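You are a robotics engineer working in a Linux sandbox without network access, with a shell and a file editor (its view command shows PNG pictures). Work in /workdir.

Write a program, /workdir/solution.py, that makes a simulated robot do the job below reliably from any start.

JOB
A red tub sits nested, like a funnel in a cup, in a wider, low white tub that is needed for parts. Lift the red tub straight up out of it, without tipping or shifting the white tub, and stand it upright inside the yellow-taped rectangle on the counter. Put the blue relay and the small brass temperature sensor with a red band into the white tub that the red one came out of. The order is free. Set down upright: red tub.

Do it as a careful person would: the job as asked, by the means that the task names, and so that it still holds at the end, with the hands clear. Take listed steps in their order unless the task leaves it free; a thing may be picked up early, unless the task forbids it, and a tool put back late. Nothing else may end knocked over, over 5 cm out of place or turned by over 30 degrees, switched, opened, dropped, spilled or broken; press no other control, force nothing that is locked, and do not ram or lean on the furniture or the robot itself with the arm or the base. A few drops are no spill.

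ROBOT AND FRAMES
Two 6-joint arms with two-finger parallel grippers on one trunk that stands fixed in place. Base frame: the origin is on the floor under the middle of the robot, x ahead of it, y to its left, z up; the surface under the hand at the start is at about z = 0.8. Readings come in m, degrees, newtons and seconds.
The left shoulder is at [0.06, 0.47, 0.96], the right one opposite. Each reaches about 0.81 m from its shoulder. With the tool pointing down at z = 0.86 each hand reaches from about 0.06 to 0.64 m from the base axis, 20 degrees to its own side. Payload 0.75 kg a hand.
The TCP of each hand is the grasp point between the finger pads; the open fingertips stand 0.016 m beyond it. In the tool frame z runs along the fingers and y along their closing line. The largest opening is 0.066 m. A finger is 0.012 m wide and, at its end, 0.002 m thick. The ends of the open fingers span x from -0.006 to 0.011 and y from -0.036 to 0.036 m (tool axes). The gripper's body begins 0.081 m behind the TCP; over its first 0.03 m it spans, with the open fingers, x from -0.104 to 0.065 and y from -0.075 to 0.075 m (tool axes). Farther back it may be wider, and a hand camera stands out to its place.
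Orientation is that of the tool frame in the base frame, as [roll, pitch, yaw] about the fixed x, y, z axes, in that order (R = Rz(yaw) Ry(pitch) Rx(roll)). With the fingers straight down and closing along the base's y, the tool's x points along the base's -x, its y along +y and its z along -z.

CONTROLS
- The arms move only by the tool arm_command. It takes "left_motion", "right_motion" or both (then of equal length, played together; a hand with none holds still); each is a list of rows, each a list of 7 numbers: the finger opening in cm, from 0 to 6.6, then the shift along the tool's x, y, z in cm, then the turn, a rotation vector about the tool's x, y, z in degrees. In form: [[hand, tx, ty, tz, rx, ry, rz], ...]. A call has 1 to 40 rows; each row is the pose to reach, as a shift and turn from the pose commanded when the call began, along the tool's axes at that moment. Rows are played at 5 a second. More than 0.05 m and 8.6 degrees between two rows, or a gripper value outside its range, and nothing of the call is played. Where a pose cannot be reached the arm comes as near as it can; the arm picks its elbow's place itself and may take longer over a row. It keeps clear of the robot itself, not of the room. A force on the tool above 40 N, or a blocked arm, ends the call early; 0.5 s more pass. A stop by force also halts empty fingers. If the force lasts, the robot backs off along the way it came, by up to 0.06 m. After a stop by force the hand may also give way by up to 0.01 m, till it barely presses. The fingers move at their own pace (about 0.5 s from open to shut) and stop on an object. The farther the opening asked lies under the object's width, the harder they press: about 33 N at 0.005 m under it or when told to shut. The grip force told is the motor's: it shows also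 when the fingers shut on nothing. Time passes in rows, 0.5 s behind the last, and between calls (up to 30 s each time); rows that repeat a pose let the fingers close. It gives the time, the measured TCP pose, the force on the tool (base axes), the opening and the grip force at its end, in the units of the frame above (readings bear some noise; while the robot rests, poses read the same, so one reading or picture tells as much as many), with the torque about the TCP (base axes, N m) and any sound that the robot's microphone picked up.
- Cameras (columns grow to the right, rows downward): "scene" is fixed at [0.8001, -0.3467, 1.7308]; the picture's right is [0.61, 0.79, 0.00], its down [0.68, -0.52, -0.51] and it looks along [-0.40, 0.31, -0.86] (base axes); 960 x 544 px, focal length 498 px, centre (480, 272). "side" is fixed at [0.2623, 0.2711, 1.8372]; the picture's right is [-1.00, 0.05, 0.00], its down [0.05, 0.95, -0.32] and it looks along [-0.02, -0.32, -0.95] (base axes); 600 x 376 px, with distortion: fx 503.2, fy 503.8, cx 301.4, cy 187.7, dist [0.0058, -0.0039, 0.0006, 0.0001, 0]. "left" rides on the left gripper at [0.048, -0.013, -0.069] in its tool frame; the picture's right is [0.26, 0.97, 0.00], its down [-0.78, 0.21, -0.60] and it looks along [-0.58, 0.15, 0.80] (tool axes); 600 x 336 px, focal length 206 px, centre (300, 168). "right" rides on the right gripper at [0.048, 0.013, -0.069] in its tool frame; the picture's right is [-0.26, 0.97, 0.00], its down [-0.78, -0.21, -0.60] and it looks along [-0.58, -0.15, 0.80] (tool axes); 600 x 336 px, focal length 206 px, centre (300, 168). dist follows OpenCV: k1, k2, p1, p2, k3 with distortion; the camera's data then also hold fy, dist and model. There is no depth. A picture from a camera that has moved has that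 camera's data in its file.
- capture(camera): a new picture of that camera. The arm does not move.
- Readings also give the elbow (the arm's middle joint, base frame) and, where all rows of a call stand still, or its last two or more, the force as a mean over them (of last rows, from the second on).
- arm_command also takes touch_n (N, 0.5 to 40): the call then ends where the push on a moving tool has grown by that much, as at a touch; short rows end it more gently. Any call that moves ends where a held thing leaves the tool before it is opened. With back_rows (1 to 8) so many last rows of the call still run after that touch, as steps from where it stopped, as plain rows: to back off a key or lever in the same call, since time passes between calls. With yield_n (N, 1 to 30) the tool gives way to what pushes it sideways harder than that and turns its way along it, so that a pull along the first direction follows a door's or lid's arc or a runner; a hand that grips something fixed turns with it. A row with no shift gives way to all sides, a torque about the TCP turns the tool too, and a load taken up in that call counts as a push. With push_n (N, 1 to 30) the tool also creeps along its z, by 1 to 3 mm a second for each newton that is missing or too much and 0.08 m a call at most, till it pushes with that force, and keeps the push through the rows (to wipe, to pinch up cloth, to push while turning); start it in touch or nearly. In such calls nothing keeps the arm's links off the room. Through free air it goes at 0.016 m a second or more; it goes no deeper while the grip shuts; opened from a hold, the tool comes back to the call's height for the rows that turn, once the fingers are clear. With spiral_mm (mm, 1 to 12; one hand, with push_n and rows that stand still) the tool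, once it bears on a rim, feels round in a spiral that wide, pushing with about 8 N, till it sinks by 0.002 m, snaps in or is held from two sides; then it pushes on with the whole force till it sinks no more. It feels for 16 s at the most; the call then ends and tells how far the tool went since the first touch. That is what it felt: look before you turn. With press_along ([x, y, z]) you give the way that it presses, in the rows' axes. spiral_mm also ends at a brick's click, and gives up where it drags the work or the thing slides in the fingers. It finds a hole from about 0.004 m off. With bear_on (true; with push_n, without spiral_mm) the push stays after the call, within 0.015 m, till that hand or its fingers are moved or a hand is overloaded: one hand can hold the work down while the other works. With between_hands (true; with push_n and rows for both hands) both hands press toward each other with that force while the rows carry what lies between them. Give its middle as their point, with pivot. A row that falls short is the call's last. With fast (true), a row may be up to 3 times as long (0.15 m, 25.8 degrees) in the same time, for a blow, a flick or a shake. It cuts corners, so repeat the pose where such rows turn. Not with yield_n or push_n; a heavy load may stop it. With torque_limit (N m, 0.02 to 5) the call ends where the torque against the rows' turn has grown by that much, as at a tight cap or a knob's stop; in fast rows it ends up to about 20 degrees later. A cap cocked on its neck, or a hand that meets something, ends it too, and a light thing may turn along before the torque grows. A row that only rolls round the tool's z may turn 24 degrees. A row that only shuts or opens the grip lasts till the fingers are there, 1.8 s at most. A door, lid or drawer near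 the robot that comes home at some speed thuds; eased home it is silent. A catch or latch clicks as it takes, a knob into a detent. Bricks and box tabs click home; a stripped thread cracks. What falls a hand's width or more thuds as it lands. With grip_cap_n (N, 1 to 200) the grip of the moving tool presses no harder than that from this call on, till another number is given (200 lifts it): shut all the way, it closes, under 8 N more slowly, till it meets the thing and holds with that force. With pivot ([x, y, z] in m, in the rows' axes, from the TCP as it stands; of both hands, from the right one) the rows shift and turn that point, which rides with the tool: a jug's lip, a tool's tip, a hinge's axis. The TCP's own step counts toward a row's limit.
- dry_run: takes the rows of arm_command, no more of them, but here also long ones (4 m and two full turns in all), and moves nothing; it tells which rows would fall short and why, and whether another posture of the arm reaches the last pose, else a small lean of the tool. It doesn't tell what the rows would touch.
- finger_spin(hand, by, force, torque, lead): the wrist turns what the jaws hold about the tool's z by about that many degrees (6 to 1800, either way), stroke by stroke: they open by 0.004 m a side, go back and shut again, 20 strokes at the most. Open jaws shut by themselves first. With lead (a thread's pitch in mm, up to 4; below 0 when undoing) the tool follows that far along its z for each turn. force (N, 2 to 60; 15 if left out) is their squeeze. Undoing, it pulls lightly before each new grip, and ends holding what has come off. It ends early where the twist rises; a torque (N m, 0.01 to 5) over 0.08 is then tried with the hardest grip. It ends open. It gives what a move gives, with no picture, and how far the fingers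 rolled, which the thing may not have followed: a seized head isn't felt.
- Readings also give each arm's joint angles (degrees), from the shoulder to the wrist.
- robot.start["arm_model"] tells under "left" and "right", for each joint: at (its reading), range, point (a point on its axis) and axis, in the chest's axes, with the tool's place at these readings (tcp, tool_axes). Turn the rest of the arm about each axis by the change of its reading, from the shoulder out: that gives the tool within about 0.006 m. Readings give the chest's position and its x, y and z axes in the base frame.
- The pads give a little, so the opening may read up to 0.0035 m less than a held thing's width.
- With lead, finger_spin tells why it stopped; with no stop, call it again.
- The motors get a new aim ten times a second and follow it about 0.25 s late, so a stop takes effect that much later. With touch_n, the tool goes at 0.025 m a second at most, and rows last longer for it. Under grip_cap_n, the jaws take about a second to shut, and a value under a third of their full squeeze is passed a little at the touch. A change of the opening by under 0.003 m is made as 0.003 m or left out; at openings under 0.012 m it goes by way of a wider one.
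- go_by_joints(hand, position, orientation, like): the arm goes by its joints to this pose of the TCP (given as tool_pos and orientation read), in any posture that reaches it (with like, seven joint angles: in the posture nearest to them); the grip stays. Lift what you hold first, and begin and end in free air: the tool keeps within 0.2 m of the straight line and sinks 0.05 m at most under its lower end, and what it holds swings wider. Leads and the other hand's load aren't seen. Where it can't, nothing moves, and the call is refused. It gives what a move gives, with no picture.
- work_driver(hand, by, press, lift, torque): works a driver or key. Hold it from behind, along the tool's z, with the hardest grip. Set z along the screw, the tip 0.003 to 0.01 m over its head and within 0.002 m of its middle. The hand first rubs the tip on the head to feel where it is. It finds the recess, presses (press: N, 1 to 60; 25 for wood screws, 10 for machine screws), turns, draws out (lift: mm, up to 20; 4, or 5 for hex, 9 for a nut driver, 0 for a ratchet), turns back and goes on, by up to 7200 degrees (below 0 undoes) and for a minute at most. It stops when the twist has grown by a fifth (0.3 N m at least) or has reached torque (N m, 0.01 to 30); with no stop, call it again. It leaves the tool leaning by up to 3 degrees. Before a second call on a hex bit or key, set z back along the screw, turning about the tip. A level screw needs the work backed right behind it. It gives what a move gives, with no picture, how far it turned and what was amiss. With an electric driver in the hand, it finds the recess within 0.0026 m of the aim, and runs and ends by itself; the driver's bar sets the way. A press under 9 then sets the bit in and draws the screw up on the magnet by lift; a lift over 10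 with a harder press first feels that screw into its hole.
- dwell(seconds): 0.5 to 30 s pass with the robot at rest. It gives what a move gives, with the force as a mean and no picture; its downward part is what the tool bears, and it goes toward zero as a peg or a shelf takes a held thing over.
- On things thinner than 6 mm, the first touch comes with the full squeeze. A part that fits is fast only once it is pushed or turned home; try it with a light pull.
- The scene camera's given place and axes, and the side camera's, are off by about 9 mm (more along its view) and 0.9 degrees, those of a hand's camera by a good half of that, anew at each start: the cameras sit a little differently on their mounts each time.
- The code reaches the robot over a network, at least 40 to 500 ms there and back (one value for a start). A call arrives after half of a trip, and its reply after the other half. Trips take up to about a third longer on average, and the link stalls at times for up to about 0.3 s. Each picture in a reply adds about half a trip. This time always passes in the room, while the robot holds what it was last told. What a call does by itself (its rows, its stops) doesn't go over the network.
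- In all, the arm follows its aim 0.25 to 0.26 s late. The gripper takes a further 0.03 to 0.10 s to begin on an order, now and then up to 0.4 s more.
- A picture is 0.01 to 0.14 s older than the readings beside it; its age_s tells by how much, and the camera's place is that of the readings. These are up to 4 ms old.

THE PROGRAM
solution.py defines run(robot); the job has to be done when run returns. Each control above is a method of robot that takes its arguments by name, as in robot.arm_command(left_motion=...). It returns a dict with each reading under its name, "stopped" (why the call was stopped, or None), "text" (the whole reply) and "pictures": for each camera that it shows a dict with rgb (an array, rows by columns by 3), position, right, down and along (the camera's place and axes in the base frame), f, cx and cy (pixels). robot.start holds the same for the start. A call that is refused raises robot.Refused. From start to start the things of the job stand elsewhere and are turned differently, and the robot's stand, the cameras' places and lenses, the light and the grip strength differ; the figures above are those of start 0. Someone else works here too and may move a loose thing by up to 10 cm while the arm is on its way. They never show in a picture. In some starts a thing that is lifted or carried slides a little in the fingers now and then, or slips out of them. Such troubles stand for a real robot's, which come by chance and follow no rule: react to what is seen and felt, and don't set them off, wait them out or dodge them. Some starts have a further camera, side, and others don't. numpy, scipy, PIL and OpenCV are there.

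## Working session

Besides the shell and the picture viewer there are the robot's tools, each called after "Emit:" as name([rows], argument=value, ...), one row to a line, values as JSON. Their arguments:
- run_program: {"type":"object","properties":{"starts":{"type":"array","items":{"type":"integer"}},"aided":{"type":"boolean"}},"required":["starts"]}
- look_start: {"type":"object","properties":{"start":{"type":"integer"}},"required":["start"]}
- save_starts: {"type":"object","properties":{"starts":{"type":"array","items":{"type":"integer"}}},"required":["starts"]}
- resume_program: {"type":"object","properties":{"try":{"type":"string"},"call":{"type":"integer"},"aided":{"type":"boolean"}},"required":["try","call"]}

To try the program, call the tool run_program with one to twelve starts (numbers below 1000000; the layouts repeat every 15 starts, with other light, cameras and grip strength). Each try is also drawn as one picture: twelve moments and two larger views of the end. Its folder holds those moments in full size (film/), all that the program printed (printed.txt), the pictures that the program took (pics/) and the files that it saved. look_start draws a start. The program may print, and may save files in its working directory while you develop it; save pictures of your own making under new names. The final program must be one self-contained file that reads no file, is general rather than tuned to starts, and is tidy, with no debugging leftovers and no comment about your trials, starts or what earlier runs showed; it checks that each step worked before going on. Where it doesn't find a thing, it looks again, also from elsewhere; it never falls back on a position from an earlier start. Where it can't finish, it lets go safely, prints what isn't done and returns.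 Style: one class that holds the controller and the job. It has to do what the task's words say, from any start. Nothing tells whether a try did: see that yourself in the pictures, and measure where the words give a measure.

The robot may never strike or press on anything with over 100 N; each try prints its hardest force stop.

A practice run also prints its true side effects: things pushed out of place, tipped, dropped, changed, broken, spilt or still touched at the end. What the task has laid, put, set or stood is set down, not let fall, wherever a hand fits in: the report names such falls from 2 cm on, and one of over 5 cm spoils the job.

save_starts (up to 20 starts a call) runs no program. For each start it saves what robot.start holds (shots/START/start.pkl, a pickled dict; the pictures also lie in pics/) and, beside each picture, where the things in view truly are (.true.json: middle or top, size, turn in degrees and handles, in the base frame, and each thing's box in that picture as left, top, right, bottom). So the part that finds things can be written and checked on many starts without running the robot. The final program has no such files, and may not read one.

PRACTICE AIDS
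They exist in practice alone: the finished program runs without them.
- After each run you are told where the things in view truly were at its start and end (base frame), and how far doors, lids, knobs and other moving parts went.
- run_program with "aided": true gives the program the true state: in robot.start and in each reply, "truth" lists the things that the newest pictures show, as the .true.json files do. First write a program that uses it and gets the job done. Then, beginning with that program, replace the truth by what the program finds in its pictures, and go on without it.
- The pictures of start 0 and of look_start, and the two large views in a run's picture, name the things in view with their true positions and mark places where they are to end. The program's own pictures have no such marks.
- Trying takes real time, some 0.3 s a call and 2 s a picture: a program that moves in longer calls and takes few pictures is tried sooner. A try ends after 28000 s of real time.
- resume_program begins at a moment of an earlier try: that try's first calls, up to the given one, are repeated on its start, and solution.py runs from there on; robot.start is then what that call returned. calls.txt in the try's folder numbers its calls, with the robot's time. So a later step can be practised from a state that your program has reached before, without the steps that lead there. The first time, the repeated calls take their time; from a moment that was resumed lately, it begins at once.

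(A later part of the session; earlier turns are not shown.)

View /workdir/pics/sheet2.png

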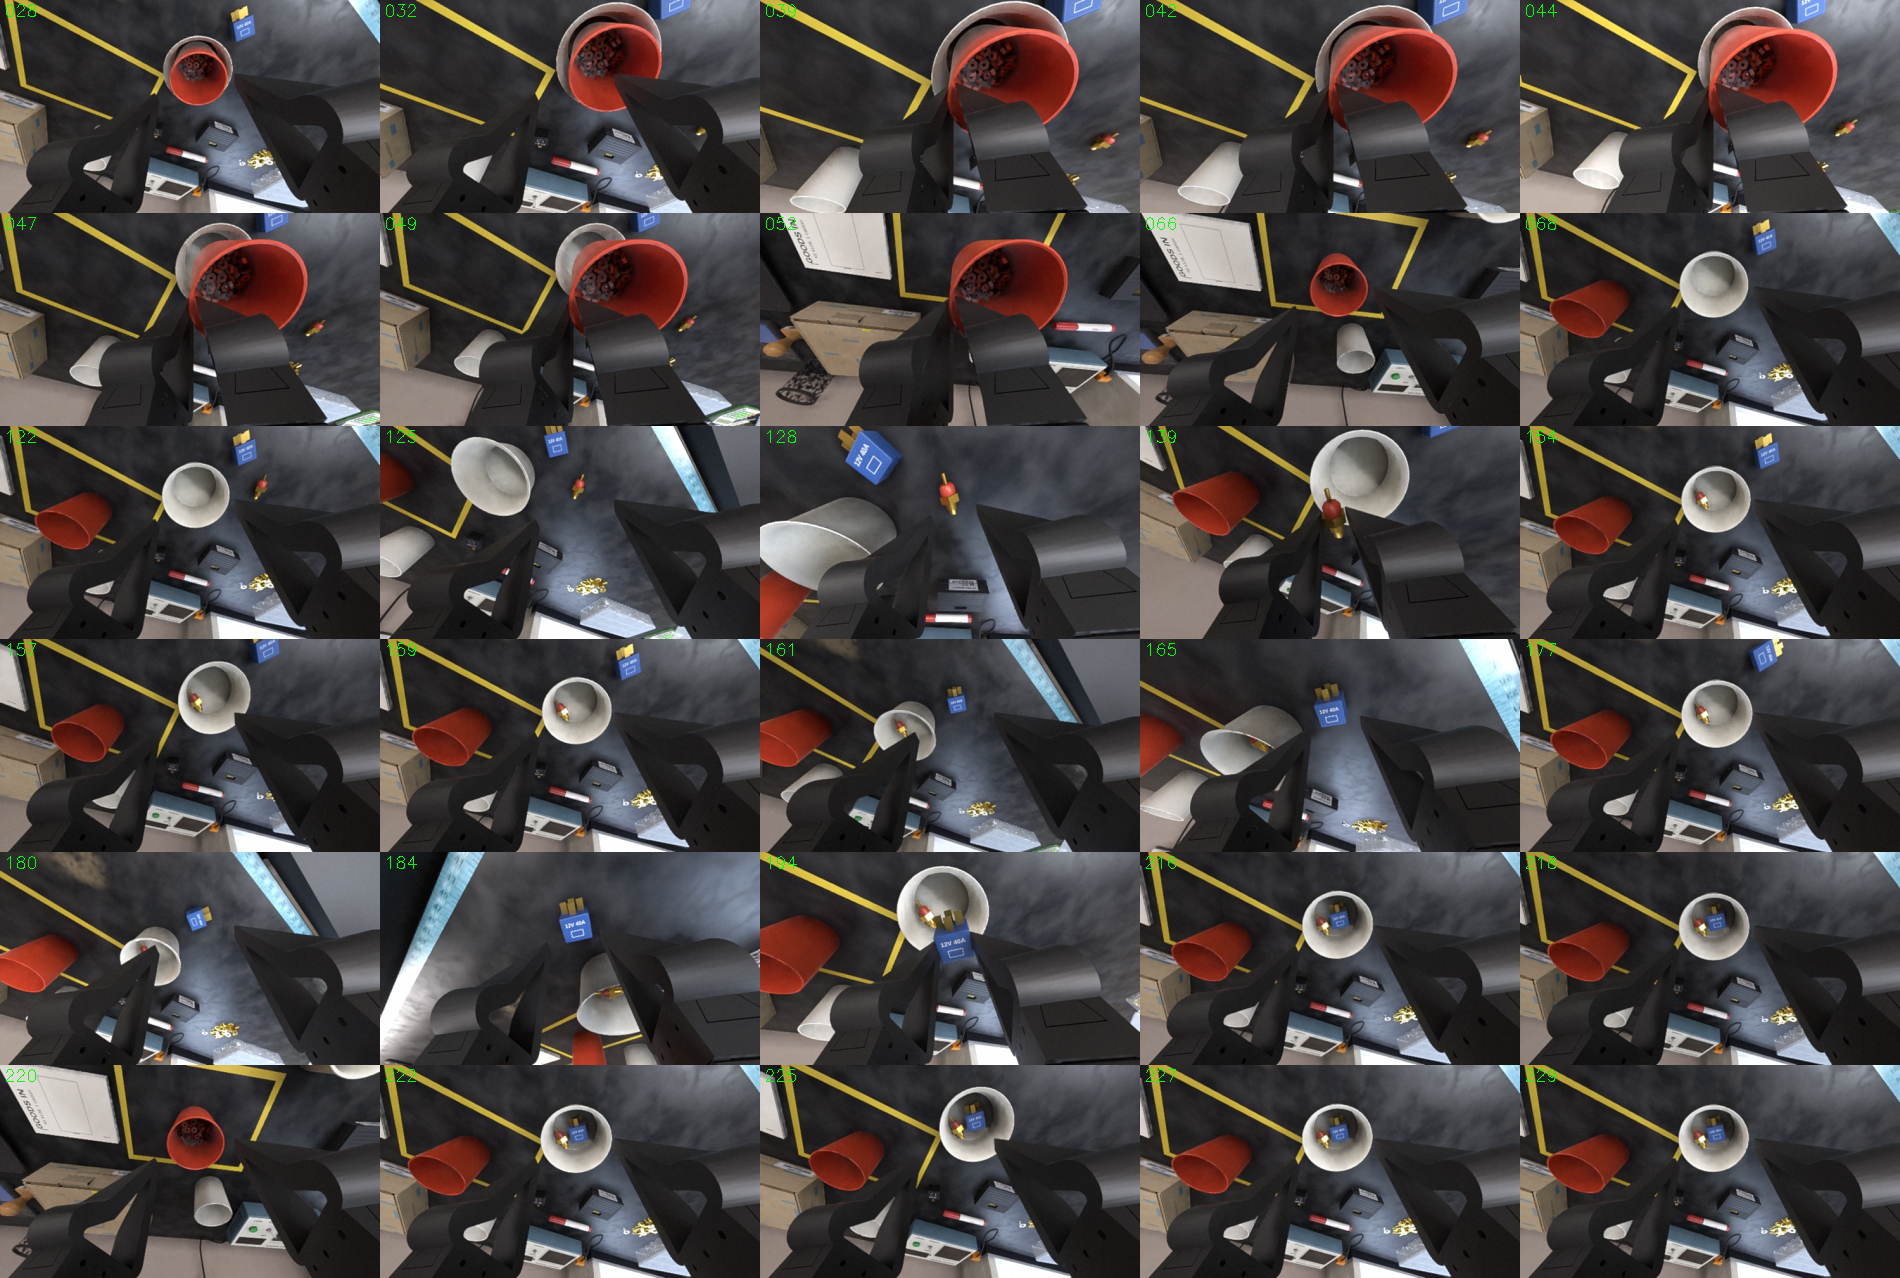

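```bash
cd /workdir && diff solution.py final_v3.py && echo same && python -c "import ast;ast.parse(open('solution.py').read());print('ok')" && wc -l solution.py && grep -nE "open\(|pickle|imwrite|\.save\(|truth|^class |^def " solution.py
```

```text
same
ok
1161 solution.py
72:class TubJob:
1160:def run(robot):
```

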